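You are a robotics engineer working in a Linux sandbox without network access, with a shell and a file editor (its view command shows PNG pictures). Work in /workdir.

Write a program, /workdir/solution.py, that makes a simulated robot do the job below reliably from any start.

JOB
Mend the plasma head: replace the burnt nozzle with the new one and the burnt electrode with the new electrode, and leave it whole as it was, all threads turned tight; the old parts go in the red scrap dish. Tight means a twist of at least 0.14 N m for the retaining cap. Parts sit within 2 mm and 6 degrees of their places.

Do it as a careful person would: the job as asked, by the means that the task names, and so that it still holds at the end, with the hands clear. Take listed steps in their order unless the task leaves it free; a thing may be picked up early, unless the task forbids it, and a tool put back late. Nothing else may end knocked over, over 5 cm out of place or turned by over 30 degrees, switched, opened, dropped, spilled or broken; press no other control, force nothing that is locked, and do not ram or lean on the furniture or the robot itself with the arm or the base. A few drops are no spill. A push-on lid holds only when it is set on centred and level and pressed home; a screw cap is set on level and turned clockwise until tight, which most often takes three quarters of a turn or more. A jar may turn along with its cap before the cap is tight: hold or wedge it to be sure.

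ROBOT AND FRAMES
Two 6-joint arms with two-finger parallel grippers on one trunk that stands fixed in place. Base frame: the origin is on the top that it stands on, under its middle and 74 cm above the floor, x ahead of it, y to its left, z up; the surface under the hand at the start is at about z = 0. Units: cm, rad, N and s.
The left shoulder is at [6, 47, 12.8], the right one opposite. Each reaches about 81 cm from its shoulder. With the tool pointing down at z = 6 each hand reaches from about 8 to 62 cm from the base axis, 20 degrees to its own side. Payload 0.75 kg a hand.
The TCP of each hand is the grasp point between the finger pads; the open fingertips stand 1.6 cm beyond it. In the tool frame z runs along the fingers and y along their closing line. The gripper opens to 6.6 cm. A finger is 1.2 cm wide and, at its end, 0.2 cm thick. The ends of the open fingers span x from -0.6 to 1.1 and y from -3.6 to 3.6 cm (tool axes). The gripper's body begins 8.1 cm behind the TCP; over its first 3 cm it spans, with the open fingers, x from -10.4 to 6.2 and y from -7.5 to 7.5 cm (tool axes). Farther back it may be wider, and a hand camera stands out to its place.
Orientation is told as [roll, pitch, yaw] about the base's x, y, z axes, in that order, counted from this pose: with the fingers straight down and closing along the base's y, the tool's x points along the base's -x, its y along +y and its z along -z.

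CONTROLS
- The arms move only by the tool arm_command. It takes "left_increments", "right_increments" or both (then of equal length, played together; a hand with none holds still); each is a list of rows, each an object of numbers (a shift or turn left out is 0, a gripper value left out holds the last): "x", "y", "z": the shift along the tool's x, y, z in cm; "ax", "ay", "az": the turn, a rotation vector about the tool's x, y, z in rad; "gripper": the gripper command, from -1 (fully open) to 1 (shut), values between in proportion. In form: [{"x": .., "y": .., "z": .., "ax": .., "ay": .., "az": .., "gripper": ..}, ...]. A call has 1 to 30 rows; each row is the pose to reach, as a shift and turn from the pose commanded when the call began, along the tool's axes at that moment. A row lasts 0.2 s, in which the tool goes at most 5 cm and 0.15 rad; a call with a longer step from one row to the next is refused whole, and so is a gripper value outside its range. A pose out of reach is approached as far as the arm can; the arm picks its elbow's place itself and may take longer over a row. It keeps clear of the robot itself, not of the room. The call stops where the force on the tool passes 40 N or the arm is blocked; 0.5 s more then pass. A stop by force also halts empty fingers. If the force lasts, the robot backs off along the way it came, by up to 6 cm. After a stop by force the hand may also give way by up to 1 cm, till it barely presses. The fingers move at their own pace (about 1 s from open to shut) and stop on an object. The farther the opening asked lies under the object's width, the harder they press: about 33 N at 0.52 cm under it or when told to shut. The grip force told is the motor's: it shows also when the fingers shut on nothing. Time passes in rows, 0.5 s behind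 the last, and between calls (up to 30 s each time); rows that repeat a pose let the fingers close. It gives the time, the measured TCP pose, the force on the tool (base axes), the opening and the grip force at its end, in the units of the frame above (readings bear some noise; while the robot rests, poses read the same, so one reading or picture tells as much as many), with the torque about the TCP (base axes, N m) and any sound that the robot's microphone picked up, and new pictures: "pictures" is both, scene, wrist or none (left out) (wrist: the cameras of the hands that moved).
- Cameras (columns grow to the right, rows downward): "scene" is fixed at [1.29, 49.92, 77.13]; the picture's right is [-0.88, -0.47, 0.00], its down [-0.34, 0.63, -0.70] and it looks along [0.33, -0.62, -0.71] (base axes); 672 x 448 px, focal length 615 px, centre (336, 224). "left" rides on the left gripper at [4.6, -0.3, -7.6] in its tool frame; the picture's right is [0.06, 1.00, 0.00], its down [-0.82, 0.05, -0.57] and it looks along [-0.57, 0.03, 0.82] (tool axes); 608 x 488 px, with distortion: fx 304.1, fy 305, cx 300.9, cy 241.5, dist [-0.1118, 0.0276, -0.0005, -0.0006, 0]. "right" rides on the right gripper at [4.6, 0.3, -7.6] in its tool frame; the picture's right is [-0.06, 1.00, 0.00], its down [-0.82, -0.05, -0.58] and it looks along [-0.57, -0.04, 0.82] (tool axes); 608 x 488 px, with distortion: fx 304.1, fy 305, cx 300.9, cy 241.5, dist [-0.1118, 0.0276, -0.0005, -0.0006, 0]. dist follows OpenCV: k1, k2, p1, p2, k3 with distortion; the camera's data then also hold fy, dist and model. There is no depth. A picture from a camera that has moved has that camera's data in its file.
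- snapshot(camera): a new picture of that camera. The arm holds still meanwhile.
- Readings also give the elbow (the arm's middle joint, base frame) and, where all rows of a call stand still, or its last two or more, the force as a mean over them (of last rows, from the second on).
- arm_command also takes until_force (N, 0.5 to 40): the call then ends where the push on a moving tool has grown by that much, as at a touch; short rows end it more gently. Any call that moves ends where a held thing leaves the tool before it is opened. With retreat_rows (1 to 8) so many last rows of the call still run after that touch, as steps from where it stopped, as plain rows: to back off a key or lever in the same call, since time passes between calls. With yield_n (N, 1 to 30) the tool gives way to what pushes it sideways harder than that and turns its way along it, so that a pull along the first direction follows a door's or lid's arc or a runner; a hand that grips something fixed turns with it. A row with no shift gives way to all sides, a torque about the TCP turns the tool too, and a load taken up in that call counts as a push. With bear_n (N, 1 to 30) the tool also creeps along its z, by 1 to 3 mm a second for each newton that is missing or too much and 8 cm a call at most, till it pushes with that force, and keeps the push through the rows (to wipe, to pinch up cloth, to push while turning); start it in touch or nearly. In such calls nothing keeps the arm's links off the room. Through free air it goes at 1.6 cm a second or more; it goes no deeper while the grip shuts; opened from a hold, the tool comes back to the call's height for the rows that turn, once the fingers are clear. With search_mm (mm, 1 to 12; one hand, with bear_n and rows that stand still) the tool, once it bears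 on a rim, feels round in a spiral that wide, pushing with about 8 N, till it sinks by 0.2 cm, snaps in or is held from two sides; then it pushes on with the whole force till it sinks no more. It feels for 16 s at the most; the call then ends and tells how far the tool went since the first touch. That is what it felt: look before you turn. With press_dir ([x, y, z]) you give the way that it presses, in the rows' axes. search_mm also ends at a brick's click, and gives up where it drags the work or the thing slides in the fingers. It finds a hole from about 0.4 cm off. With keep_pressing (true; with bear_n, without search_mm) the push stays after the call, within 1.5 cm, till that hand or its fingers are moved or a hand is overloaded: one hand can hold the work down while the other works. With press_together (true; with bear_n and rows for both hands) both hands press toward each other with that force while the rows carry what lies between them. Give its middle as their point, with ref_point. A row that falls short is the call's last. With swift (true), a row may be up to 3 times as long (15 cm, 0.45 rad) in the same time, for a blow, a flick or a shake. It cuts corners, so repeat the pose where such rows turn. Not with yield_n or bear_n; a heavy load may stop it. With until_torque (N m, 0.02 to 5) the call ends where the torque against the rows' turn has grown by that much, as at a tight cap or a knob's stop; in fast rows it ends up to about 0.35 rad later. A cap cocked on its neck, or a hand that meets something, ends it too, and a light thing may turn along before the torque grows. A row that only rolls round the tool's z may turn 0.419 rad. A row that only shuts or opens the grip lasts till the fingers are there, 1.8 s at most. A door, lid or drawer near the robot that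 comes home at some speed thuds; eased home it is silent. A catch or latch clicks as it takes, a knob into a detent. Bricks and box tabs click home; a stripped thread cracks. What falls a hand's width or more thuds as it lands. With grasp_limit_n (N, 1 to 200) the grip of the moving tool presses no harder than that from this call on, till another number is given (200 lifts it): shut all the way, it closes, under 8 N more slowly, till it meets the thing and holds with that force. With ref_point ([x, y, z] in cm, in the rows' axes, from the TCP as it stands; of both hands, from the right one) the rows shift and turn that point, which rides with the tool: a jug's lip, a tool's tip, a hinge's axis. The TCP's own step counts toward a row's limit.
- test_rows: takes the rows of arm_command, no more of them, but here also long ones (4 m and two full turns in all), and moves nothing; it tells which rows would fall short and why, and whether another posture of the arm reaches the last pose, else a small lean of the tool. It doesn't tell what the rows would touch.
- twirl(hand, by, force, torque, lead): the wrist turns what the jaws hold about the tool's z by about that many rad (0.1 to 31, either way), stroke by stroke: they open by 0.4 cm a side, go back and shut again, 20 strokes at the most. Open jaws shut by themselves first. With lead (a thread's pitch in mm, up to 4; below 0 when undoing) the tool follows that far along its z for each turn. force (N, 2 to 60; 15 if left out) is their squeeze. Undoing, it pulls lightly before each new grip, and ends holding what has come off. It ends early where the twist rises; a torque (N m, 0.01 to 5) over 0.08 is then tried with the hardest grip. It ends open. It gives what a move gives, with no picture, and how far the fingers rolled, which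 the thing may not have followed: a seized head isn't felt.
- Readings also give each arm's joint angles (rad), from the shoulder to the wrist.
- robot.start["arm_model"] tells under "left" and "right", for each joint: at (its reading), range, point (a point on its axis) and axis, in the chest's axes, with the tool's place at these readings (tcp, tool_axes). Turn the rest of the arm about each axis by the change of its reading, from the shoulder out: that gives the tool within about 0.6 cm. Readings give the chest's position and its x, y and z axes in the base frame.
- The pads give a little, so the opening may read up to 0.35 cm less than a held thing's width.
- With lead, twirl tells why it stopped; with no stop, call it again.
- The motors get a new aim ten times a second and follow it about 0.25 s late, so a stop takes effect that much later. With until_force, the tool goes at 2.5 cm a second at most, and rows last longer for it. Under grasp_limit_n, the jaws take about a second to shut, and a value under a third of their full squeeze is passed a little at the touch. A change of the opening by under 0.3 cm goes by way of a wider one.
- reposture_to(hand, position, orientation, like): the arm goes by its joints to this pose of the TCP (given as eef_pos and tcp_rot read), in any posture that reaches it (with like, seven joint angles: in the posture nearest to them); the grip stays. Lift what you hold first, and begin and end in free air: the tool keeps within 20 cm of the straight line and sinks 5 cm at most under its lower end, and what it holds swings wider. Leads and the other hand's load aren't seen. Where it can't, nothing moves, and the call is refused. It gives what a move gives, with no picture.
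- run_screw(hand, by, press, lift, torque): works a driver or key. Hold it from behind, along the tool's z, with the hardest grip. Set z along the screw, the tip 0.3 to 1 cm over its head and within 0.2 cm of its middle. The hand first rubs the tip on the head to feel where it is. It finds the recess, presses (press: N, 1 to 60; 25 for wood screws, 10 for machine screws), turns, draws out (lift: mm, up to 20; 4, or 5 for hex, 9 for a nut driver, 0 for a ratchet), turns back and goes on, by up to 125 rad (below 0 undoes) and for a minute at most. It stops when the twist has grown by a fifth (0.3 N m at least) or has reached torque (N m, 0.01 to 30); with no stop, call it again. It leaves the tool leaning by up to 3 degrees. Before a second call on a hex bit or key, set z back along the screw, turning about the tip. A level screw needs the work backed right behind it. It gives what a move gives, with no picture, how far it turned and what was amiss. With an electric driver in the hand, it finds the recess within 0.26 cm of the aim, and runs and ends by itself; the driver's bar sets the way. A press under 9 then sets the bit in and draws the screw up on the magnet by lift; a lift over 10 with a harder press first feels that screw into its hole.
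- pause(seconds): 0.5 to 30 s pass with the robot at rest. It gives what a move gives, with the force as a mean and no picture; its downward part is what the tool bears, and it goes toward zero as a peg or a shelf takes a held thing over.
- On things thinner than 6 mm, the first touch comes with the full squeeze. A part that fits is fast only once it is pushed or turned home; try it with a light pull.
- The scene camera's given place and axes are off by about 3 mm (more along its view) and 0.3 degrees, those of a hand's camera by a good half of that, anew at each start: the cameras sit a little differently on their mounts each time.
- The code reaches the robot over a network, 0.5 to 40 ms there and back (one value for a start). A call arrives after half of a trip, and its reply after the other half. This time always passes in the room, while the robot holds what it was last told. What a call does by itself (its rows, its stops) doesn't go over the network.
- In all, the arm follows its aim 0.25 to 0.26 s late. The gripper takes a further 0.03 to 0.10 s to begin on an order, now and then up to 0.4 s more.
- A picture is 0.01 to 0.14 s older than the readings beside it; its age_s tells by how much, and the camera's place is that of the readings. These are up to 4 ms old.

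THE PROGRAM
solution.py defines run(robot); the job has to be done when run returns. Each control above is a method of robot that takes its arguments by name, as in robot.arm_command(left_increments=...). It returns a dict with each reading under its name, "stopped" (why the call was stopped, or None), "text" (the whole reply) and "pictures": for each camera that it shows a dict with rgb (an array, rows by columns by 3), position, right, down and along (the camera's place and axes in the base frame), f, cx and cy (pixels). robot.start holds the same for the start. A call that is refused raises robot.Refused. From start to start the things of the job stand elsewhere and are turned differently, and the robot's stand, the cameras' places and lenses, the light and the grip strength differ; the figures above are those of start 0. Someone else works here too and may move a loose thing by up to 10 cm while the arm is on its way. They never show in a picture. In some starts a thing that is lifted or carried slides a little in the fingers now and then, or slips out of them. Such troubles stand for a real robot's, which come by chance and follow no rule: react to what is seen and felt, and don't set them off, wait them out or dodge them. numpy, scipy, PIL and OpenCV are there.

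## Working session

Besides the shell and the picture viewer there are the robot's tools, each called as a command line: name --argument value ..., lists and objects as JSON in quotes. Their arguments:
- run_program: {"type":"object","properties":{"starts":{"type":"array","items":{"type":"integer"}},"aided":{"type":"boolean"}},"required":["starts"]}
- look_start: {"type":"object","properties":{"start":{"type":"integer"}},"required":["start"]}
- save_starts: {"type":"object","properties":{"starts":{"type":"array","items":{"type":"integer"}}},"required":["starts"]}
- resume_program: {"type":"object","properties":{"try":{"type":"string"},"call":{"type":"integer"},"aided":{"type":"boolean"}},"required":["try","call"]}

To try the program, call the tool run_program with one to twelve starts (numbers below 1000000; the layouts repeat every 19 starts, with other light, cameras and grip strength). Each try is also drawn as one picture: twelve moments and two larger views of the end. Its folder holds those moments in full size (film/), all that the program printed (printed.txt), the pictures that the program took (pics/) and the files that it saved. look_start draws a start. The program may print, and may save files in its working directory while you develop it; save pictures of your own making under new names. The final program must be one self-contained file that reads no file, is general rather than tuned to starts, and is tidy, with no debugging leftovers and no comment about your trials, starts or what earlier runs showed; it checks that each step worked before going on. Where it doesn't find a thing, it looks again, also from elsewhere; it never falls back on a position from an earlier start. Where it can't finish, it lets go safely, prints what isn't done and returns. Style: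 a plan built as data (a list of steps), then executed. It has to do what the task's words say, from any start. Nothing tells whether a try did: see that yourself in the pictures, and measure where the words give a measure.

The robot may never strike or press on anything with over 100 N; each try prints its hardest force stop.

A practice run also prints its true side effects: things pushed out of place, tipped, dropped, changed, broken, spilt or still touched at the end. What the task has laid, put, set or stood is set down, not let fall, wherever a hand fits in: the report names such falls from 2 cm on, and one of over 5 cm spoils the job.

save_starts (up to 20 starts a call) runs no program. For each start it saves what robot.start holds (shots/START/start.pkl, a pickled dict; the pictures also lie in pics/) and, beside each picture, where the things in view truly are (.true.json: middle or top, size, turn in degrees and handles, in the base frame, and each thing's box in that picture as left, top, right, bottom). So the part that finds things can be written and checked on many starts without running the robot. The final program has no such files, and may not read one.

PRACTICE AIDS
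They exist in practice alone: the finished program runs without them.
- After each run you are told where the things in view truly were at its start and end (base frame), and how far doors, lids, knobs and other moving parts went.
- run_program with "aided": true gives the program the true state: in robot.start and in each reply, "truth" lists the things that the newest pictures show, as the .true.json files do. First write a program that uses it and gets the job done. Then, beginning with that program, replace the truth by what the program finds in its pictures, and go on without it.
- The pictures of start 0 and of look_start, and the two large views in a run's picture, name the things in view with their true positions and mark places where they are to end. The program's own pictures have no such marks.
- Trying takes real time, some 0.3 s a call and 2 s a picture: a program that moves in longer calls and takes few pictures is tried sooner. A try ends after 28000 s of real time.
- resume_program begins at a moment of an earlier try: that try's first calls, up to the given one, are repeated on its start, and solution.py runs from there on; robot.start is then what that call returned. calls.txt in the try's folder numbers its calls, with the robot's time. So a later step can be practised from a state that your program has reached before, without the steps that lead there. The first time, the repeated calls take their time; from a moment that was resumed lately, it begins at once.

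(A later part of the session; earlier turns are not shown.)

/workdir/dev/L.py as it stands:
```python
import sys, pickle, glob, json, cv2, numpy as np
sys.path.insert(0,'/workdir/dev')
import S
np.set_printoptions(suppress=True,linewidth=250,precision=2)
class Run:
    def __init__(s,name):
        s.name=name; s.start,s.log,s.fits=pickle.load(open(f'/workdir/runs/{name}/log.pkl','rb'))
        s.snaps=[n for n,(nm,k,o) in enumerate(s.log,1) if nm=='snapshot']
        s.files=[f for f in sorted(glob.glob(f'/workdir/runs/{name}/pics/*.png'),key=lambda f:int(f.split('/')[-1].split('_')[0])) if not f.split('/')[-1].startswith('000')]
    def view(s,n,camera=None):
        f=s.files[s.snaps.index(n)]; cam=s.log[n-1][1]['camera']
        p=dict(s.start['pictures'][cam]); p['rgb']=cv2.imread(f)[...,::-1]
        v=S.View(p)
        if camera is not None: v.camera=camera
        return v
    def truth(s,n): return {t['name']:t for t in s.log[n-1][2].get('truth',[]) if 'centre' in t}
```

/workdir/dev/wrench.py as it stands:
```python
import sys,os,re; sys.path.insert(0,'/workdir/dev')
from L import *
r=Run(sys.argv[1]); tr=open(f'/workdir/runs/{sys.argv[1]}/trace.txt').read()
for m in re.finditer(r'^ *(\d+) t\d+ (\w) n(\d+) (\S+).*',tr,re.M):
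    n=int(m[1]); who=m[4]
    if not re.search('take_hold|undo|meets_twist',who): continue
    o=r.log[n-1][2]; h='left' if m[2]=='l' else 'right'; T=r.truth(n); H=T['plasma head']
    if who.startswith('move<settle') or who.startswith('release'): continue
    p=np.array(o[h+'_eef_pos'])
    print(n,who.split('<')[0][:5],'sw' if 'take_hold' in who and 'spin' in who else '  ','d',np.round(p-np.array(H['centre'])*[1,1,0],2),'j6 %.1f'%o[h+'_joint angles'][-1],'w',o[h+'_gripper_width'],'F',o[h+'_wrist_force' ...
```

```bash
cd /workdir && python3 dev/wrench.py 028_start65 | cut -c1-120 | awk '{k=$(NF-2)$(NF-1)$NF; if(k!=p) {print prev; print}; p=k; prev=$0}'; echo == 63; grep -B9 -A2 ">> Trying" runs/028_start63/trace.txt | cut -c1-170
```

```text
15 spin sw d [ 0.21  0.46 12.57] j6 2.4 w 6.59 F [13.2, 19.4, 3.2] [37.9, -2.5] -96.0
244 shut    d [ 0.    0.28 12.93] j6 -2.6 w 4.84 F [7.8, 12.7, 7.1] [37.9, -2.5] -96.0
245 spin    d [ 0.15  0.27 12.84] j6 2.5 w 4.84 F [-2.1, -3.2, -0.5] [38.0, -2.7] -97.0
262 shut    d [-0.14  0.25 12.08] j6 -2.6 w 4.85 F [9.0, 16.4, 8.0] [38.0, -2.7] -97.0
263 spin    d [ 0.2   0.25 11.99] j6 2.5 w 4.77 F [-5.8, -14.2, -0.4] [38.4, -3.4] -103.0
== 63
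179 snapshot right nn[40.6,10.9,14.0]/1
      fit see_head<watch 0.84/133 at [40.94 10.83 -0.05] tilt 0.1 moved [-0.02  0.03 -0.05]
      held True 0.69/165 foot-head [-0.03 -0.09 11.96] tilt 0.1 slid [-0.02  0.01  1.77] ERR [-0.03  0.02 -0.02] 1 0.9s
180 t249 r n3 release<let_go<insert<fit_part [40.55 10.15 14.08] F [2.7, 4.8, 1.4] Tz -0.03 w 4.72
181 t251 r n5 move<let_go<insert<fit_part [40.45 10.2  18.54] F [0.8, 0.5, -5.8] Tz 0.02 w 4.72
182 snapshot right 
      fit see_head<fit_part 0.72/18 at [40.99 10.8   0.02] tilt 0.1 moved [ 0.02 -0.03  0.02]
      fit fitted<_rough_head<see_head 0.87/145 at [40.96 10.83  0.07] tilt 0.7 moved [-0.06 -0.24  0.06]
      fit see_head<fit_part 0.77/17 at [41.01 10.89  0.06] tilt 0.8 moved [ 0.    0.03 -0.01]
>> Trying to put the new nozzle on: the plasma head is not where it was.
183 t252 r n3 release<withdraw<recover<carry_out [40.51 10.21 18.66] F [5.0, 8.2, 1.8] Tz 0.01 w 6.61
184 t254 r n4 move<withdraw<recover<carry_out [40.41 10.23 22.7 ] F [-8.2, -15.5, -5.9] Tz -0.03 w 6.61
```

```bash
cd /workdir && wc -l src/*.py && cat src/a_geometry.py src/b_shapes.py
```

```text
  115 src/a_geometry.py
  171 src/b_shapes.py
  138 src/c_parts.py
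  191 src/d_vision.py
   56 src/e_finding.py
  276 src/f_arm.py
  300 src/g_bench.py
  273 src/h_handling.py
   87 src/i_turning.py
  156 src/j_plan.py
 1763 total
"""Mend the plasma head: new electrode and nozzle in, burnt ones in the scrap dish, cap tight.

Units are cm, rad and N.  Poses are 4 x 4 matrices in the base frame.  The arms' readings are only
roughly true, so every fine move is worked out from a model of the part fitted to a fresh picture.
"""
from collections import namedtuple
from contextlib import suppress
from itertools import islice, product

import cv2
import numpy as np
from scipy.spatial.transform import Rotation

UP = np.array([0.0, 0.0, 1.0])
TOOL_DOWN = np.diag([-1.0, 1.0, -1.0])


# ------------------------------------------------------------------------------------------ geometry

def pose(position=(0, 0, 0), rotation=None):
    matrix = np.eye(4)
    matrix[:3, 3] = position
    if rotation is not None:
        matrix[:3, :3] = rotation
    return matrix


def turn(vector):
    return cv2.Rodrigues(np.array(vector, float))[0]


def turn_of(rotation):
    return Rotation.from_matrix(rotation).as_rotvec()


def squared(axes):
    """The nearest true rotation to axes that were given in rounded numbers."""
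    return Rotation.from_matrix(axes).as_matrix()


def inverse(matrix):
    return pose(-matrix[:3, :3].T @ matrix[:3, 3], matrix[:3, :3].T)


def carry(matrix, points):
    return np.asarray(points, float) @ matrix[:3, :3].T + matrix[:3, 3]


def unit(vectors):
    vectors = np.asarray(vectors, float)
    return vectors / np.maximum(np.linalg.norm(vectors, axis=-1, keepdims=True), 1e-12)


def shifted(matrix, shift):
    return pose(shift) @ matrix


def turned_about(matrix, vector, pivot):
    rotation = turn(vector)
    return pose(pivot - rotation @ pivot, rotation) @ matrix


def angle_between(start, end):
    return float(np.linalg.norm(turn_of(end[:3, :3] @ start[:3, :3].T)))


def between(start, end, share):
    """The pose that share of the way along the straight move from start to end."""
    rotation = turn(share * turn_of(end[:3, :3] @ start[:3, :3].T)) @ start[:3, :3]
    return pose(start[:3, 3] + share * (end[:3, 3] - start[:3, 3]), rotation)


def stepped(start, end, longest, widest):
    """The straight move from start to end in equal steps of no more than that length and angle."""
    steps = max(np.linalg.norm(end[:3, 3] - start[:3, 3]) / longest, angle_between(start, end) / widest)
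    return [between(start, end, share) for share in shares(steps, 1)]


def shares(length, step):
    """How much of a length is done after each of the equal steps that make it up."""
    count = int(np.ceil(abs(length) / step)) or 1
    return np.arange(1, count + 1) / count


def turn_onto(source, target):
    """The smallest rotation vector that takes one direction to another."""
    axis = np.cross(source, target)
    return unit(axis) * np.arctan2(np.linalg.norm(axis), np.dot(source, target))


def heading(yaw):
    return np.array([np.cos(yaw), np.sin(yaw), 0.0])


def bearing(start, end):
    return float(np.arctan2(end[1] - start[1], end[0] - start[0]))


def wrapped(angle):
    return (angle + np.pi) % (2 * np.pi) - np.pi


def tool_rotation(yaw, lean):
    """Fingers down, then leaning so that their tips point towards the heading yaw."""
    return turn(yaw * UP) @ turn([0, -lean, 0]) @ TOOL_DOWN


def tilt_of(matrix):
    return float(np.arccos(np.clip(matrix[2, 2], -1, 1)))


def apart(a, b):
    return float(np.hypot(a[0] - b[0], a[1] - b[1]))


# -------------------------------------------------------------------------------------------- shapes

# Each finish is the mix of red, green, blue and orange in which it stands out from what lies around it.
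# Orange is the lesser of two mixes, of which one fades towards yellow and the other towards red.
PLAIN = np.zeros(4)
WHITE = np.array([1.0, 1.0, 1.0, 0.0]) / 3
DARK = -WHITE
BRASS = np.array([0.0, 1.0, -1.0, 0.0])
COPPER = np.array([0.0, 0.0, 0.0, 1.0])
RED = np.array([1.0, -1.0, 0.0, 0.0])
SLATE = np.array([-1.3, -0.9, 1.7, 0.0])
ORANGE_MIXES = np.array([[1.4, -1.4, 0.0], [0.2, 2.1, -2.3]])
NARROWEST_BAND = 0.008

Edges = namedtuple("Edges", "points along inward finish")


def joined(parts):
    return Edges(*(np.concatenate(field) for field in zip(*parts)))


class Lathe:
    """A turned part. The profile lists (radius, height, finish of the face that follows), going up
    the outside and down the bore."""

    def __init__(self, *profile, spacing=0.14):
        self.corners = np.array([corner[:2] for corner in profile], float)
        self.finishes = [corner[2] for corner in profile]
        self.spacing = spacing
        self.height = self.corners[:, 1].max()
        self.radius = self.corners[:, 0].max()
        self.section = np.zeros((int(self.height * 50) + 3, int(self.radius * 50) + 3), np.uint8)
        mirrored = np.round(self.corners * 50).astype(np.int32)
        cv2.fillPoly(self.section, [mirrored], 1)
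        self.section = cv2.erode(self.section, np.ones((5, 5), np.uint8))

    def holds(self, points):
        rows = np.clip(np.round(points[..., 2] * 50), -1, len(self.section) - 1).astype(int)
        columns = np.minimum(np.hypot(points[..., 0], points[..., 1]) * 50 + 0.5, self.section.shape[1] - 1)
        return self.section[rows, columns.astype(int)] > 0

    def edges(self, eye):
        faces = unit(np.roll(self.corners, -1, axis=0) - self.corners)
        found = []
        for index in range(len(self.corners)):
            found += [self._rim(index, faces, eye), self._flanks(index, faces, eye)]
        return joined(part for part in found if part)

    def _rim(self, index, faces, eye):
        radius, height = self.corners[index]
        before, after = self.finishes[index - 1], self.finishes[index]
        if radius < 0.05 or not (before.any() or after.any()):
            return None
        angles = np.linspace(0, 2 * np.pi, max(12, int(2 * np.pi * radius / self.spacing)), endpoint=False)
        outward = np.stack([np.cos(angles), np.sin(angles), 0 * angles], axis=1)
        points = radius * outward + height * UP
        sight = unit(eye - points)
        (ar, az), (br, bz) = faces[index - 1], faces[index]
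        sees_before = np.sum((az * outward - ar * UP) * sight, axis=1) > 0
        sees_after = np.sum((bz * outward - br * UP) * sight, axis=1) > 0
        both = sees_before & sees_after
        finish = np.where(both[:, None], after - before, np.where(sees_after[:, None], after, before))
        inward = np.where(sees_after[:, None], br * outward + bz * UP, -ar * outward - az * UP)
        convex = ar * bz - az * br > 0
        keep = (both | (convex & (sees_before | sees_after))) & finish.any(axis=1)
        along = np.cross(UP, outward)
        across = unit(np.cross(along, sight)) / np.linalg.norm(eye - points, axis=1)[:, None]
        for face in filter(self._is_band, (index - 1, index)):
            dr, dz = self.corners[face + 1] - self.corners[face]
            keep &= np.abs(np.sum((dr * outward + dz * UP) * across, axis=1)) > NARROWEST_BAND
        return Edges(points[keep], along[keep], inward[keep], finish[keep])

    def _is_band(self, face):
        finishes = self.finishes[face - 1:face + 2]
        return len(finishes) == 3 and (finishes[0] == finishes[2]).all() and (finishes[0] != finishes[1]).any()

    def _flanks(self, index, faces, eye):
        (radius, height), (dr, dz) = self.corners[index], faces[index]
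        length = np.linalg.norm(self.corners[(index + 1) % len(self.corners)] - self.corners[index])
        if dz < 0.2 or length < 0.3 or not self.finishes[index].any():
            return None
        cosine = (radius + dr / dz * (eye[2] - height)) / max(np.hypot(eye[0], eye[1]), 1e-6)
        if abs(cosine) > 0.97:
            return None
        steps = np.arange(0.1, length - 0.05, self.spacing)[:, None]
        ones = np.ones_like(steps)
        sides = []
        for sign in (-1, 1):
            outward = heading(np.arctan2(eye[1], eye[0]) + sign * np.arccos(cosine))
            along = dr * outward + dz * UP
            sides.append(Edges(radius * outward + height * UP + steps * along, ones * along,
                               ones * (dr * UP - dz * outward), ones * self.finishes[index]))
        return joined(sides)


class Prism:
    """A convex solid between two polygons, of which only the outline is looked for."""

    def __init__(self, bottom, top, finish=PLAIN, spacing=0.35):
        bottom, top = np.array(bottom, float), np.array(top, float)
        count = len(bottom)
        self.middle = (bottom.mean(axis=0) + top.mean(axis=0)) / 2
        following = np.roll(np.arange(count), -1)
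        normals = np.vstack([np.cross(bottom[following] - bottom, top - bottom),
                             np.cross(bottom[1] - bottom[0], bottom[2] - bottom[0]),
                             np.cross(top[1] - top[0], top[2] - top[0])])
        anchors = np.vstack([bottom, bottom[:1], top[:1]])
        self.normals = unit(normals) * np.sign(np.sum(normals * (anchors - self.middle), axis=1))[:, None]
        self.offsets = np.sum(self.normals * anchors, axis=1)
        self.seams = []
        for i, j in enumerate(following):
            self.seams += [(bottom[i], bottom[j], i, count), (top[i], top[j], i, count + 1),
                           (bottom[j], top[j], i, j)]
        self.finish, self.spacing = finish, spacing

    def holds(self, points):
        return (points @ self.normals.T < self.offsets - 0.04).all(axis=-1)

    def edges(self, eye):
        facing = self.normals @ eye > self.offsets
        return joined(segment(a, b, self.middle, self.finish, self.spacing)
                      for a, b, one, other in self.seams if facing[one] != facing[other])


class Decal:
    """A flat patch of another finish."""

    def __init__(self, corners, finish, spacing=0.25):
        corners = np.array(corners, float)
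        self.outline = joined(segment(a, b, corners.mean(axis=0), finish, spacing)
                              for a, b in zip(corners, np.roll(corners, -1, axis=0)))

    def holds(self, points):
        return np.zeros(points.shape[:-1], bool)

    def edges(self, eye):
        return self.outline


class Group:
    def __init__(self, *members):
        self.members = [member if isinstance(member, tuple) else (member, np.eye(4)) for member in members]

    def holds(self, points):
        return np.any([shape.holds(carry(inverse(place), points)) for shape, place in self.members], axis=0)

    def edges(self, eye):
        return joined(placed(shape.edges(carry(inverse(place), eye)), place) for shape, place in self.members)


def placed(edges, place):
    rotation = place[:3, :3].T
    return Edges(carry(place, edges.points), edges.along @ rotation, edges.inward @ rotation, edges.finish)


def segment(start, end, inside, finish, spacing):
    count = max(1, int(np.linalg.norm(end - start) / spacing)) if finish.any() else 0
    points = start + (end - start) * ((np.arange(count) + 1) / (count + 1))[:, None]
    ones = np.ones((count, 1))
    return Edges(points, ones * unit(end - start), unit(inside - points), ones * finish)


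def rectangle(x0, x1, y0, y1, z):
    return [(x0, y0, z), (x1, y0, z), (x1, y1, z), (x0, y1, z)]


def box(half_x, half_y, z0, z1, finish=PLAIN):
    return Prism(rectangle(-half_x, half_x, -half_y, half_y, z0),
                 rectangle(-half_x, half_x, -half_y, half_y, z1), finish)
```

```bash
cd /workdir && cat src/c_parts.py src/d_vision.py
```

```text
# --------------------------------------------------------------------------------------------- parts

Tint = namedtuple("Tint", "hues saturation values")
COPPER_TINT = Tint((12, 33), 0.36, (0.17, 2))
BRASS_TINT = Tint((34, 54), 0.36, (0.17, 2))
RED_TINT = Tint((-14, 10), 0.33, (0.17, 2))
BURNT_TINT = Tint((-30, 45), 0.08, (0.04, 0.3))

BASE_PLATE = (7.02, 6.02, 1.38)
HEAD = Group(
    box(*BASE_PLATE[:2], 0, BASE_PLATE[2], SLATE),
    Decal(rectangle(-4.56, 4.56, -5.88, -3.96, 1.39), WHITE),
    box(3.5, 3.5, 1, 5),
    Lathe((0, 5, PLAIN), (2.5, 5, PLAIN), (2.52, 8.01, DARK), (2.52, 8.81, PLAIN), (2.5, 10, PLAIN),
          (1.87, 10.13, BRASS), (1.87, 11.12, BRASS), (1.79, 11.2, BRASS), (1.385, 11.2, PLAIN),
          (1.385, 10, PLAIN), (0, 10, PLAIN)))
SWIRL_RING = Lathe((0.73, 10, PLAIN), (1.25, 10, PLAIN), (1.28, 11.51, RED), (1.28, 11.75, PLAIN),
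                   (1.25, 11.9, PLAIN), (1.05, 11.9, PLAIN), (1.05, 12.8, PLAIN), (0.8, 12.8, DARK / 2),
                   (0.73, 12.68, DARK / 2))
CAP = Lathe((1.85, 0, PLAIN), (2.45, 0, DARK), (2.45, 2.89, DARK), (2.41, 2.91, BRASS), (1.73, 4.4, BRASS),
            (1.3, 4.4, BRASS), (1.3, 3.42, PLAIN), (1.85, 2.9, PLAIN))
CAP_SCREWED_HOME = 10.1
DISH = Prism(rectangle(-6.1, 6.1, -6.1, 6.1, 0.1), rectangle(-6.5, 6.5, -6.5, 6.5, 2.8), RED)
DISH_FLOOR = 0.4


def nozzle_shape(finish):
    return Lathe((0, 0, PLAIN), (1.38, 0, finish), (1.465, 0.08, finish), (1.465, 0.96, finish),
                 (1.225, 1.04, finish), (1.225, 2.82, finish), (0.38, 4.035, finish), (0.075, 4.035, DARK),
                 (0, 4.035, DARK), spacing=0.1)


def electrode_shape(finish, tip):
    return Lathe((0, 0, finish), (0.54, 0, finish), (0.63, 0.1, finish), (0.63, 0.53, DARK), (0.63, 0.76, finish),
                 (0.63, 4.0, finish), (0.39, 4.6, finish), (0.1, 4.6, tip), (0, 4.6, tip), spacing=0.08)


def fingers_shape(opening):
    """Both fingers in the tool frame, each with the knuckle that hides its root."""
    members = []
    for side in (-1, 1):
        def section(x0, x1, y0, y1, z):
            return rectangle(x0, x1, side * (opening / 2 + y0), side * (opening / 2 + y1), z)
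        members += [Prism(section(-0.11, 0.87, -0.01, 0.2, 1.6), section(-2.33, 2.04, 0.6, 3.03, -4.5), DARK, 0.15),
                    Prism(section(-2.33, 3.2, 0.6, 4.5, -5.2), section(-2.33, 3.2, 0.6, 4.5, -6.2))]
    return Group(*members)


def rings(corners):
    return np.array([radius * heading(angle) + height * UP
                     for radius, height in corners for angle in np.arange(16) * np.pi / 8])


THREAD_PATCH = rings([(1.87, 10.1), (1.87, 11.2)])


def upright(yaws=(0,)):
    return [pose(rotation=turn(yaw * UP)) for yaw in yaws]


def lying(shape, droop):
    """The poses of a turned part on its side, with its tip that far down."""
    side = pose(rotation=turn([0, np.pi / 2 + droop, 0]))
    side[2, 3] = -carry(side, rings(shape.corners))[:, 2].min()
    return [spin @ side for spin in upright(np.arange(24) * np.pi / 12)]


class Thing:
    """Something on the bench.  The patch outlines its tinted region; the rests are the ways it can stand."""

    def __init__(self, name, shape, tint, patch, rests, slack, least_fill):
        self.name, self.shape, self.tint, self.patch, self.rests = name, shape, tint, np.array(patch), rests
        self.slack, self.least_fill = slack, least_fill
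        self.place = None

    @property
    def position(self):
        return self.place[:3, 3]


class Part(Thing):
    """A piece of the head.  Its foot goes in by way of the stops, which are heights in free air, and the pushes,
    where the head guides it, and ends at the seat.  The pinch is the height on the part at which it is held.
    The righting is the tool's lean to take it off its side, and that to leave it on its foot."""

    def __init__(self, name, shape, tint, patch, stops, pushes, seat, pinch, width, squeeze, righting, droop=0.0):
        super().__init__(name, shape, tint, rings(patch), upright(), slack=1.0, least_fill=0.4)
        self.stops, self.pushes, self.seat = stops, pushes, seat
        self.pinch, self.width, self.squeeze = pinch, width, squeeze
        self.righting, self.droop = righting, droop

    @property
    def middle(self):
        return carry(self.place, self.shape.height / 2 * UP)

    @property
    def is_burnt(self):
        return self.tint is BURNT_TINT

    @property
    def is_hollow(self):
        return self.width > 2

    @property
    def is_lying(self):
        return tilt_of(self.place) > 1

    def may_have_fallen(self):
        self.rests = upright() + lying(self.shape, self.droop)


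def nozzle(name, finish, tint):
    shape = nozzle_shape(finish)
    return Part(name, shape, tint, shape.corners, stops=(15.6, 13.9, 13.2), pushes=(12.45, 11.85), seat=11.9,
                pinch=1.8, width=2.5, squeeze=15, righting=(-0.62, 0.8), droop=0.128)


def electrode(name, finish, tint, pinch):
    shape = electrode_shape(finish, PLAIN if finish is COPPER else finish)
    return Part(name, shape, tint, shape.corners, stops=(14.0, 13.2), pushes=(12.3, 11.4, 10.8), seat=10.0,
                pinch=pinch, width=1.3, squeeze=15, righting=(-0.6, 0.97))


def retaining_cap():
    return Part("retaining cap", CAP, BRASS_TINT, CAP.corners[3:5], stops=(16.9, 14.6, 13.3),
                pushes=(12.0, 11.1, 10.5), seat=10.55, pinch=1.4, width=4.9, squeeze=20, righting=(-0.65, 0.7))


def plasma_head():
    return Thing("plasma head", HEAD, BRASS_TINT, THREAD_PATCH, upright(np.arange(24) * np.pi / 12), slack=2.0,
                 least_fill=0.15)


def scrap_dish():
    return Thing("scrap dish", DISH, RED_TINT, rectangle(-6.5, 6.5, -6.5, 6.5, 2.8) + rectangle(-6, 6, -6, 6, 0),
                 upright(np.arange(8) * np.pi / 16), slack=4.5, least_fill=0.25)


# -------------------------------------------------------------------------------------------- vision

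class View:
    """One picture with its camera."""

    def __init__(self, picture):
        rgb = np.asarray(picture["rgb"])[..., :3].astype(np.float32)
        axes = np.array([picture["right"], picture["down"], picture["along"]], float).T
        self.camera = pose(picture["position"], squared(axes))
        self.focal = np.array([picture["f"], picture.get("fy", picture["f"])], float)
        self.centre = np.array([picture["cx"], picture["cy"]], float)
        self.lens = np.array(picture.get("dist", np.zeros(5)), float)
        self.size = np.array(rgb.shape[1::-1])
        rgb = cv2.GaussianBlur(rgb * (170 / self._grey(rgb)), (0, 0), 0.7)
        self.colours = np.dstack([rgb, (rgb @ ORANGE_MIXES.T).min(axis=2)]).astype(np.float32)
        self.smooth = cv2.GaussianBlur(self.colours, (0, 0), 1.5)
        self.hsv = cv2.cvtColor(rgb / 255, cv2.COLOR_RGB2HSV)

    @staticmethod
    def _grey(rgb):
        pixels = rgb[::4, ::4].reshape(-1, 3) + 1
        top, low = pixels.max(axis=1), pixels.min(axis=1)
        pale = (low > 0.72 * top) & (top < 250) & (top > 0.6 * np.percentile(top, 90))
        return np.median(pixels[pale] if pale.sum() > 50 else pixels, axis=0)

    def project(self, points):
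        local = carry(inverse(self.camera), points)
        depth = np.maximum(local[..., 2], 0.5)
        x, y = np.clip(local[..., 0] / depth, -2, 2), np.clip(local[..., 1] / depth, -2, 2)
        k1, k2, p1, p2, k3 = self.lens
        r2 = x * x + y * y
        radial = 1 + r2 * (k1 + r2 * (k2 + r2 * k3))
        return np.stack([x * radial + 2 * p1 * x * y + p2 * (r2 + 2 * x * x),
                         y * radial + 2 * p2 * x * y + p1 * (r2 + 2 * y * y)], axis=-1) * self.focal + self.centre

    def rays(self, pixels):
        flat = (np.asarray(pixels, float).reshape(-1, 1, 2) - self.centre) / self.focal
        flat = cv2.undistortPoints(flat, np.eye(3), self.lens).reshape(-1, 2)
        return unit(np.c_[flat, np.ones(len(flat))] @ self.camera[:3, :3].T)

    def on_level(self, pixels, height):
        rays, eye = self.rays(pixels), self.camera[:3, 3]
        return eye + rays * ((height - eye[2]) / np.minimum(rays[:, 2], -1e-3))[:, None]

    def scale_at(self, point):
        """Pixels to the cm."""
        return self.focal[0] / max(carry(inverse(self.camera), point)[2], 1.0)

    def shows(self, pixels, margin=3):
        return ((pixels > margin) & (pixels < self.size - 1 - margin)).all(axis=-1)

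    def sample(self, pixels, image=None):
        return cv2.remap(self.colours if image is None else image, pixels.astype(np.float32), None,
                         cv2.INTER_LINEAR, borderMode=cv2.BORDER_REPLICATE)


STEPS_FROM_POINT = np.r_[0.12, 0.25, 0.4, 0.6, np.arange(0.85, 14, 0.4)]
STEPS_FROM_EYE = np.arange(3, 12, 0.5)
Marks = namedtuple("Marks", "pixels normals finish slopes")


class Fit(namedtuple("Fit", "place count total")):
    """A fitted pose, with how many of the marks that should show lie on edges."""

    @property
    def share(self):
        return self.count / max(self.total, 1)

    @property
    def merit(self):
        return self.count - 0.7 * (self.total - self.count)


def hidden(points, eye, obstacles):
    reach = np.linalg.norm(eye - points, axis=1)[:, None]
    steps = np.c_[np.minimum(STEPS_FROM_POINT, reach - 1.0), np.maximum(reach - STEPS_FROM_EYE, 1.0)]
    path = points[:, None] + unit(eye - points)[:, None] * steps[..., None]
    blocked = np.zeros(len(points), bool)
    for shape, place in obstacles:
        blocked |= shape.holds(carry(inverse(place), path)).any(axis=1)
    return blocked


def marks_of(view, shape, place, pivot, obstacles):
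    """Where the shape's edges should show, and how they move with a shift and a turn about the pivot."""
    eye = view.camera[:3, 3]
    edges = placed(shape.edges(carry(inverse(place), eye)), place)
    pixels = view.project(edges.points)
    keep = view.shows(pixels)
    keep[keep] = ~hidden(edges.points[keep], eye, [(shape, place), *obstacles])
    edges, pixels = Edges(*(field[keep] for field in edges)), pixels[keep]
    moves = np.stack([(view.project(edges.points + 1e-3 * axis) - pixels) / 1e-3 for axis in np.eye(3)], axis=2)
    along = unit(np.einsum("nij,nj->ni", moves, edges.along))
    normals = along[:, ::-1] * [-1, 1]
    normals *= np.sign(np.einsum("ni,nij,nj->n", normals, moves, edges.inward))[:, None]
    slopes = np.einsum("ni,nij->nj", normals, moves)
    return Marks(pixels, normals, edges.finish, np.c_[slopes, np.cross(edges.points - pivot, slopes)])


def edge_offsets(view, marks, width):
    """For each mark, the offset along its normal to the likeliest edge, and that edge's weight."""
    steps = np.arange(-np.ceil(2.5 * width) - 2, np.ceil(2.5 * width) + 2.1, 0.5)
    along = marks.normals[:, ::-1] * [-1, 1]
    line = marks.pixels[:, None] + marks.normals[:, None] * steps[:, None]
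    colours = sum(view.sample(line + side * along[:, None]) for side in (-1, 0, 1)) / 3
    profile = np.einsum("nsc,nc->ns", colours, marks.finish)
    rise = (profile[:, 3:] - profile[:, :-3]) / 1.5
    left, middle, right = rise[:, :-2], rise[:, 1:-1], rise[:, 2:]
    where = steps[2:-3] + 0.25 + 0.25 * (left - right) / np.minimum(left - 2 * middle + right, -1e-6)
    strength = np.where((middle >= left) & (middle > right), np.clip((middle - 2) / 10, 0, None), 0)
    score = np.sqrt(strength) * np.exp(-0.5 * np.minimum((where / width) ** 2, 60))
    rows, best = np.arange(len(score)), score.argmax(axis=1)
    weight = np.minimum(strength[rows, best], 1)
    return np.where(weight > 0, where[rows, best], 0), weight


def best_shifts(view, marks, span, count):
    """The shifts in the picture, within the span, that lay most marks on edges, each with its score."""
    smooth = view.smooth
    pick = slice(None, None, max(1, len(marks.pixels) // 150))
    pixels, normals, finish = marks.pixels[pick], marks.normals[pick], marks.finish[pick]
    steps = np.arange(-span, span + 1, 2.0)
    grid = np.stack(np.meshgrid(steps, steps), axis=-1).reshape(-1, 2)
    spots = pixels[:, None] + grid
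    rise = view.sample(spots + 1.5 * normals[:, None], smooth) - view.sample(spots - 1.5 * normals[:, None], smooth)
    score = np.tanh(np.einsum("nsc,nc->ns", rise, finish) / 20).clip(-0.2, 1).mean(axis=0)
    score *= 1 - 0.15 * np.sum(grid ** 2, axis=1) / span ** 2
    table = score.reshape(len(steps), -1).astype(np.float32)
    peaks = np.flatnonzero(table >= cv2.dilate(table, np.ones((5, 5), np.uint8)))
    return [(score[peak], grid[peak]) for peak in peaks[np.argsort(-score[peaks])[:count]]]


def shortlist(view, shape, guesses, obstacles, slack, count):
    """The guesses whose outlines best meet edges once shifted by up to the slack, each with that span in pixels."""
    trials = []
    for guess in guesses:
        marks = marks_of(view, shape, guess, guess[:3, 3], obstacles)
        if len(marks.pixels) > 20:
            span = min(4 + slack * view.scale_at(guess[:3, 3]), 50)
            trials.append((best_shifts(view, marks, span, 1)[0][0], guess, span))
    return [trial[1:] for trial in sorted(trials, key=lambda trial: -trial[0])[:count]]


def refine(shape, start, guess, sights, pivot, information, widths):
    """Pull a shape onto the edges in the pictures, held back towards the guess by the information."""
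    place = start
    for width in widths:
        centre = carry(place @ inverse(guess), pivot)
        rows = []
        for view, obstacles in sights:
            marks = marks_of(view, shape, place, centre, obstacles)
            if len(marks.pixels):
                rows.append((marks.slopes, *edge_offsets(view, marks, width)))
        if not rows:
            return Fit(guess, 0, 0)
        slopes, offsets, weights = (np.concatenate(column) for column in zip(*rows))
        so_far = np.r_[centre - pivot, turn_of(place[:3, :3] @ guess[:3, :3].T)]
        step = np.zeros(6)
        for scale in (1.2 * width, 0.7 * width, 0.5 * width):
            trust = weights / (1 + ((offsets - slopes @ step) / scale) ** 2) ** 2 / (1.5 * width) ** 2
            normal = slopes.T @ (slopes * trust[:, None]) + information
            step = np.linalg.solve(normal, slopes.T @ (trust * offsets) - information @ so_far)
        place = shifted(turned_about(place, step[3:], centre), step[:3])
    agreeing = (np.abs(offsets - slopes @ step) < 1.0) & (weights > 0.15)
    return Fit(place, int(agreeing.sum()), len(agreeing))


def fit(shape, guess, sights, pivot, spread, span=0, frame=np.eye(3)):
    """Fit a shape to pictures, each given with the obstacles that may hide it.  The spread tells how far
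    the guess may be off, as three shifts and three turns about the pivot, along the axes of the frame."""
    axes = np.kron(np.eye(2), frame)
    information = axes @ np.diag(1 / np.square(spread)) @ axes.T
    starts = [guess]
    view, obstacles = sights[0]
    marks = marks_of(view, shape, guess, pivot, obstacles)
    if span and len(marks.pixels) > 10:
        normal = marks.slopes.T @ marks.slopes + 10 * information
        steps = [np.linalg.solve(normal, marks.slopes.T @ (marks.normals @ shift))
                 for _, shift in best_shifts(view, marks, span, 3)]
        starts = [shifted(turned_about(guess, step[3:], pivot), step[:3]) for step in steps]
        starts.insert(1, guess)
    best = None
    for start in starts:
        result = refine(shape, start, guess, sights, pivot, information, (5, 4, 3, 2, 1.4, 1, 1))
        if best is None or result.merit > best.merit:
            best = result
        if best.share > 0.7:
            break
    return best
```

```bash
cd /workdir && cat src/e_finding.py src/f_arm.py
```

```text
# ------------------------------------------------------------------------------------------- finding

BENCH_X, BENCH_Y = (0.0, 50.0), (-48.0, 48.0)
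LEAST_SHARE, SURE_SHARE = 0.45, 0.7


def on_bench(point):
    return BENCH_X[0] < point[0] < BENCH_X[1] and BENCH_Y[0] < point[1] < BENCH_Y[1]


def convincing(found, least_count=40):
    return found.share > LEAST_SHARE and found.count > least_count


def blobs(view, tint):
    """The middle and the area, in pixels, of each region of that tint."""
    hue, saturation, value = np.moveaxis(view.hsv, 2, 0)
    mask = (((hue - tint.hues[0]) % 360 < tint.hues[1] - tint.hues[0]) & (saturation > tint.saturation)
            & (value > tint.values[0]) & (value < tint.values[1]))
    mask = cv2.morphologyEx(mask.astype(np.uint8), cv2.MORPH_CLOSE, np.ones((3, 3), np.uint8))
    _, _, stats, middles = cv2.connectedComponentsWithStats(mask)
    return [(middle, area) for middle, area in zip(middles[1:], stats[1:, cv2.CC_STAT_AREA]) if area >= 10]


def guesses(view, thing, ground):
    """The poses in which the thing would make one of the blobs.  The ground tells the height of what is under it."""
    for pixel, area in blobs(view, thing.tint):
        for rest in thing.rests:
            middle = carry(rest, thing.patch.mean(axis=0))
            spot = view.on_level(pixel, middle[2] + ground(view.on_level(pixel, middle[2])[0]))[0]
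            if on_bench(spot):
                guess = shifted(rest, spot - middle)
                outline = cv2.convexHull(view.project(carry(guess, thing.patch)).astype(np.float32))
                fill = area / max(cv2.contourArea(outline), 1.0)
                if thing.least_fill < fill < 1.6:
                    yield guess


def search(view, thing, obstacles=(), ground=lambda point: 0.0):
    """The fits of a thing anywhere in a picture, the best first."""
    spread = [thing.slack, thing.slack, 0.4, 0.02, 0.02, 0.2]
    trials = shortlist(view, thing.shape, guesses(view, thing, ground), (), thing.slack, 8)
    fits = [fit(thing.shape, guess, [(view, obstacles)], guess[:3, 3], spread, span) for guess, span in trials]
    return sorted(filter(convincing, fits), key=lambda found: -found.merit)


def room_map(view, points):
    """For a grid of points on the bench, 1 cm apart, how far the nearest thing or hidden place is."""
    pixels = view.project(points)
    _, saturation, value = np.moveaxis(view.sample(pixels, view.hsv), 2, 0)
    plain = view.shows(pixels) & (saturation < 0.14)
    level = np.median(value[plain]) if plain.any() else 1.0
    plain &= (value > 0.62 * level) & (value < 1.25 * level)
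    return cv2.distanceTransform(np.pad(plain, 1).astype(np.uint8), cv2.DIST_L2, 5)[1:-1, 1:-1]


# ---------------------------------------------------------------------------------------------- arms

PINCH = np.array([0.35, 0.0, 1.3])
WIDE_OPEN = 6.6
TRAVEL_HEIGHT = 22.0
FAST, SLOW, CREEP = 3.5, 1.0, 0.25
# How far a joint's command has to lie beyond it before it moves, backwards and forwards.  For the shoulder, which
# bears the arm, this grows with each cm that the wrist is out.
JOINT_LAG = np.array([[-2.5, 0, -13, -2, -4.5, -3], [2.5, 7, 0, 2, 2.5, 3]]) / 1000
LAG_PER_CM = np.array([[0, -0.93, 0, 0, 0, 0], [0, -0.24, 0, 0, 0, 0]]) / 1000


class Trouble(Exception):
    """A step did not work out."""


class Stuck(Trouble):
    """A part does not move as it should."""


class Missing(Trouble):
    """A thing is not where it was thought to be."""

    def __init__(self, thing, how="is not where it was"):
        super().__init__(f"the {thing.name} {how}")
        self.thing = thing


class Arm:
    """One arm with its hand and camera.  Its poses are the true ones as far as they are known: the skew and the
    lift, found by looking at the upright head, make up for what the readings get wrong."""

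    def __init__(self, robot, side):
        self.robot, self.side = robot, side
        start = robot.start
        model = start["arm_model"][side]
        chest = pose(start["chest position"], squared(np.transpose(start["chest axes"])))
        self.joints = [index for index, (low, high) in enumerate(model["range"]) if high > low]
        self.zero = np.array(model["at"])[self.joints]
        self.range = np.array(model["range"])[self.joints]
        self.points = carry(chest, np.array(model["point"])[self.joints])
        self.axes = unit(np.array(model["axis"])[self.joints]) @ chest[:3, :3].T
        self.tip = chest @ pose(model["tcp"], squared(np.transpose(model["tool_axes"])))
        self.shoulder = self.points[1]
        self.skew, self.lift, self.levelled = np.eye(3), 0.0, False
        self.learnt_lag = np.zeros((2, 6))
        self.held = self.grip = None
        self.aim, self.aim_is_exact = self._take(start), False
        view = View(start["pictures"][side])
        self.mount, self.mount_merit = inverse(self.aim) @ view.camera, 0.0
        self.calibrate_camera(view)

    # Kinematics

    def _chain(self, angles, true):
        rotation, shift, axes, points = np.eye(3), np.zeros(3), [], []
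        for axis, point, change in zip(self.axes, self.points, angles - self.zero):
            axes.append(rotation @ axis)
            points.append(rotation @ point + shift)
            wrist, step = rotation, turn(axis * change)
            rotation, shift = rotation @ step, shift + rotation @ (point - step @ point)
        tool = pose(shift, rotation) @ self.tip
        slopes = np.vstack([np.cross(axes, tool[:3, 3] - points).T, np.transpose(axes)])
        if true:
            tool = pose(tool[:3, 3] + self.lift * UP, wrist @ self.skew @ wrist.T @ tool[:3, :3])
        return tool, slopes, wrist

    def _solve(self, goal, angles, true=True):
        for _ in range(40):
            tool, slopes, _ = self._chain(angles, true)
            error = np.r_[goal[:3, 3] - tool[:3, 3], turn_of(goal[:3, :3] @ tool[:3, :3].T)]
            if np.abs(error * [1, 1, 1, 20, 20, 20]).max() < 2e-3:
                return angles
            step = np.linalg.lstsq(slopes, error, rcond=1e-5)[0]
            angles = np.clip(angles + step / max(1, np.abs(step).max() / 0.4), *self.range.T)
        return None

    def reaches(self, goal, least_bend=0.5):
        """Whether the arm reaches a pose with its elbow and wrist well bent."""
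        wrist = goal[:3, 3] - 20 * goal[:3, 2]
        if not 20 < np.linalg.norm(wrist - self.shoulder) < 62:
            return False
        swing = (bearing(self.shoulder, wrist) - bearing(self.shoulder, self.points[4])) * self.axes[0, 2]
        angles = self._solve(goal, np.array([self.zero[0] + swing, 0.2, 1.4, 0.0, 1.4, 0.0]))
        return (angles is not None and angles[2] > least_bend and 0.4 < angles[4] < 2.1
                and abs(angles[3]) < 1.3 and abs(angles[5]) < 2.8)

    @property
    def tool(self):
        return self._chain(self.angles, True)[0]

    def true_up(self, rotation, lift):
        """Take in that the tool is truly turned by so much more, and so much higher, than was thought."""
        wrist = self._chain(self.angles, False)[2]
        self.skew = wrist.T @ rotation @ wrist @ self.skew
        self.lift += lift
        self.levelled = True

    # Readings

    def _take(self, reply):
        def reading(name):
            return np.array(reply[f"{self.side}_{name}"], float)
        read = pose(reading("eef_pos"), Rotation.from_euler("xyz", reading("tcp_rot")).as_matrix() @ TOOL_DOWN)
        told = reading("joint angles")[self.joints]
        solved = self._solve(read, told, true=False)
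        self.angles = told if solved is None else solved
        self.opening = float(reading("gripper_width"))
        self.upthrust = float(reading("wrist_force")[2])
        return read

    def look(self):
        view = View(self.robot.snapshot(camera=self.side)["pictures"][self.side])
        view.camera = self.tool @ self.mount
        return view

    def fingers(self):
        return fingers_shape(self.opening), self.tool

    def calibrate_camera(self, view):
        """Find the camera's place on the hand from where the open fingers show."""
        shape, tool = self.fingers()
        found = fit(shape, tool, [(view, ())], view.camera[:3, 3], [0.2] * 3 + [0.002] * 3, span=16)
        if found.merit > self.mount_merit:
            self.mount, self.mount_merit = inverse(found.place) @ view.camera, found.merit

    # Moves

    def _send(self, aims, opening=None, **options):
        """Command a list of poses, as the readings count them.  Tells why the arm stopped short, if it did."""
        for first in range(0, len(aims), 30):
            rows = []
            for aim in aims[first:first + 30]:
                step = inverse(self.aim) @ aim
                numbers = np.r_[step[:3, 3], turn_of(step[:3, :3])].round(5)
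                rows.append(dict(zip(("x", "y", "z", "ax", "ay", "az"), numbers.tolist())))
                if opening is not None:
                    rows[-1]["gripper"] = 1 - 2 * opening / WIDE_OPEN
            try:
                reply = self.robot.arm_command(**{f"{self.side}_increments": rows}, **options)
            except self.robot.Refused as refusal:
                raise Trouble(f"the {self.side} arm refused a move: {refusal}") from refusal
            read, stopped = self._take(reply), reply["stopped"]
            self.aim = read if stopped else aim
            self.aim_is_exact &= not stopped
            if self.held and (self.opening < 0.4 * self.held.width or "left the tool" in (stopped or "")):
                self._lose(aims[:first + 30])
            if stopped:
                return stopped
        return None

    def _lose(self, aims):
        """The held part is gone.  It left about five rows before the arm came to rest."""
        part, reached = self.held, np.argmin([np.linalg.norm((aim - self.tool)[:3, 3]) for aim in aims])
        part.place, self.held, self.grip = aims[max(reached - 5, 0)] @ self.grip, None, None
        raise Missing(part, "has slipped out of the fingers")

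    def _lead(self, path):
        """The commands that take the tool along a path, each joint's running ahead by its lag; with the joints'
        last angles and the ways they last went."""
        angles = anchor = self.angles
        way, aims = np.zeros(6), [self.aim]
        for tool in path:
            last, angles = angles, self._solve(tool, angles)
            if angles is None and tool is not path[-1]:
                angles = self._solve(self.within_reach(tool), last)
            if angles is None:
                raise Trouble(f"the {self.side} arm cannot reach that far")
            going = np.abs(angles - anchor) > 0.0006
            way, anchor = np.where(going, np.sign(angles - anchor), way), np.where(going, angles, anchor)
            aims += stepped(aims[-1], self._command(angles, way), 4.8, 0.145)
        return aims[1:], angles, way

    def _command(self, angles, way=0):
        """The command that brings the joints to these angles from the given sides, or with none rests them there."""
        tool = self._chain(angles, False)[0]
        back, forth = JOINT_LAG + LAG_PER_CM * apart(carry(tool, -20 * UP), self.shoulder) + self.learnt_lag
        return self._chain(angles + (back + forth) / 2 + way * (forth - back) / 2, False)[0]

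    def _fix_aim(self):
        """Rows count from the last command, which is not told at the start or after a stop: give a known one."""
        aim = self._command(self.angles)
        with suppress(self.robot.Refused):
            self._take(self.robot.reposture_to(
                hand=self.side, position=aim[:3, 3].tolist(), like=np.insert(self.angles, 2, 0.0).tolist(),
                orientation=Rotation.from_matrix(aim[:3, :3] @ TOOL_DOWN).as_euler("xyz").tolist()))
            self.aim, self.aim_is_exact = aim, True

    def move(self, *goals, step=SLOW, free=True, opening=None):
        """Go along straight lines, so many cm a row.  Slow moves in free air teach the lags."""
        if free and not self.aim_is_exact:
            self._fix_aim()
        start, path = self.tool, []
        for goal in goals:
            leg = stepped(start, goal, step, 0.03 * step)
            if len(leg) > 2 and step > SLOW:
                leg[-1:] = [between(leg[-2], goal, share) for share in (0.6, 0.9, 1)]
            path += leg
            start = goal
        aims, angles, way = self._lead(path)
        stopped = self._send(aims, opening)
        if stopped:
            raise Trouble(f"the {self.side} arm was stopped: {stopped}")
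        if free and step <= SLOW:
            self.learnt_lag += 0.2 * (angles - self.angles) * np.array([way < 0, way > 0])
            self.learnt_lag = np.clip(self.learnt_lag, -0.008, 0.008)

    def settle(self, goal, point=PINCH, sideways=0.07, height=0.15):
        """Move in free air until that point of the tool is where it is asked to be."""
        for _ in range(4):
            self.move(goal)
            error = carry(self.tool, point) - carry(goal, point)
            if np.hypot(error[0], error[1]) < sideways and abs(error[2]) < height:
                break

    def aloft(self, tool):
        return shifted(tool, max(0.0, TRAVEL_HEIGHT - tool[2, 3]) * UP)

    def within_reach(self, tool, least_bend=0.5):
        """The same place with the least lean away from the shoulder, or else turn, that lets the arm reach it."""
        towards = bearing(self.shoulder, tool[:3, 3])
        sideways, easy = np.cross(heading(towards), UP), pose(tool[:3, 3], tool_rotation(towards, 0.6))
        options = [turned_about(tool, lean * sideways, carry(tool, PINCH)) for lean in np.arange(0, 0.8, 0.05)]
        return next((option for option in options + stepped(tool, easy, 1, 0.1)
                     if self.reaches(option, least_bend)), tool)

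    def travel(self, goal, opening=None):
        """Go to a pose over the top of everything on the bench.  A wide turn goes by way of the wrist's middle."""
        start = self.tool
        angle = angle_between(start, goal)
        stations = []
        if apart(goal[:3, 3], start[:3, 3]) > 4 or goal[2, 3] < start[2, 3] - 1 or angle > 0.7:
            stations = [self.within_reach(self.aloft(end)) for end in (start, goal)]
        if angle > 1.0:
            halfway = between(*stations, 0.5)[:3, 3]
            stations.insert(1, self.within_reach(pose(halfway, tool_rotation(bearing(self.shoulder, halfway), 0)), 0.9))
        self.move(*stations, goal, step=FAST, opening=opening)

    def stand_off(self, point, lean):
        """Go to where the camera has a wide view of that point of the bench."""
        towards = bearing(self.shoulder, point)
        place = point * [1, 1, 0] - max(4.0, apart(self.shoulder, point) - 57) * heading(towards) + 23 * UP
        self.travel(self.within_reach(pose(place, tool_rotation(towards, lean))), None if self.held else WIDE_OPEN)

    def go_home(self):
        outward = np.sign(self.shoulder[1])
        home = pose(self.shoulder * [1, 1, 0] + [26, -2 * outward, 26], tool_rotation(-0.4 * outward, 0))
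        if apart(home[:3, 3], self.tool[:3, 3]) > 3:
            self.travel(home, None if self.held else WIDE_OPEN)

    def withdraw(self):
        """Draw the hand gently up from whatever it is at.  Only a held part comes along."""
        if self.tool[2, 3] < TRAVEL_HEIGHT:
            if not self.held:
                self.release(self.opening + 2)
            self.move(self.within_reach(shifted(self.tool, 4 * UP)), free=False)

    def shut(self, squeeze):
        self._send([self._command(self.angles)] * 5, 0.0, grasp_limit_n=squeeze)

    def release(self, opening):
        self.held = self.grip = None
        self._send([self._command(self.angles)] * 3, min(opening, WIDE_OPEN))

    def spin(self, angle, step, sink, **options):
        """Roll the hand about its own axis, clockwise as seen from the wrist, while it sinks by so much."""
        aims = [self.aim @ pose(share * sink * UP, turn(share * angle * UP)) for share in shares(angle, step)]
        return self._send(aims, **options)

    def orbit(self, centre, angle, step, sink, **options):
        """Swing the hand about an upright axis, anticlockwise as seen from above, while it sinks by so much."""
        path = [shifted(turned_about(self.tool, share * angle * UP, centre), -share * sink * UP)
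                for share in shares(angle, step)]
        return self._send(self._lead(path)[0], **options)
```

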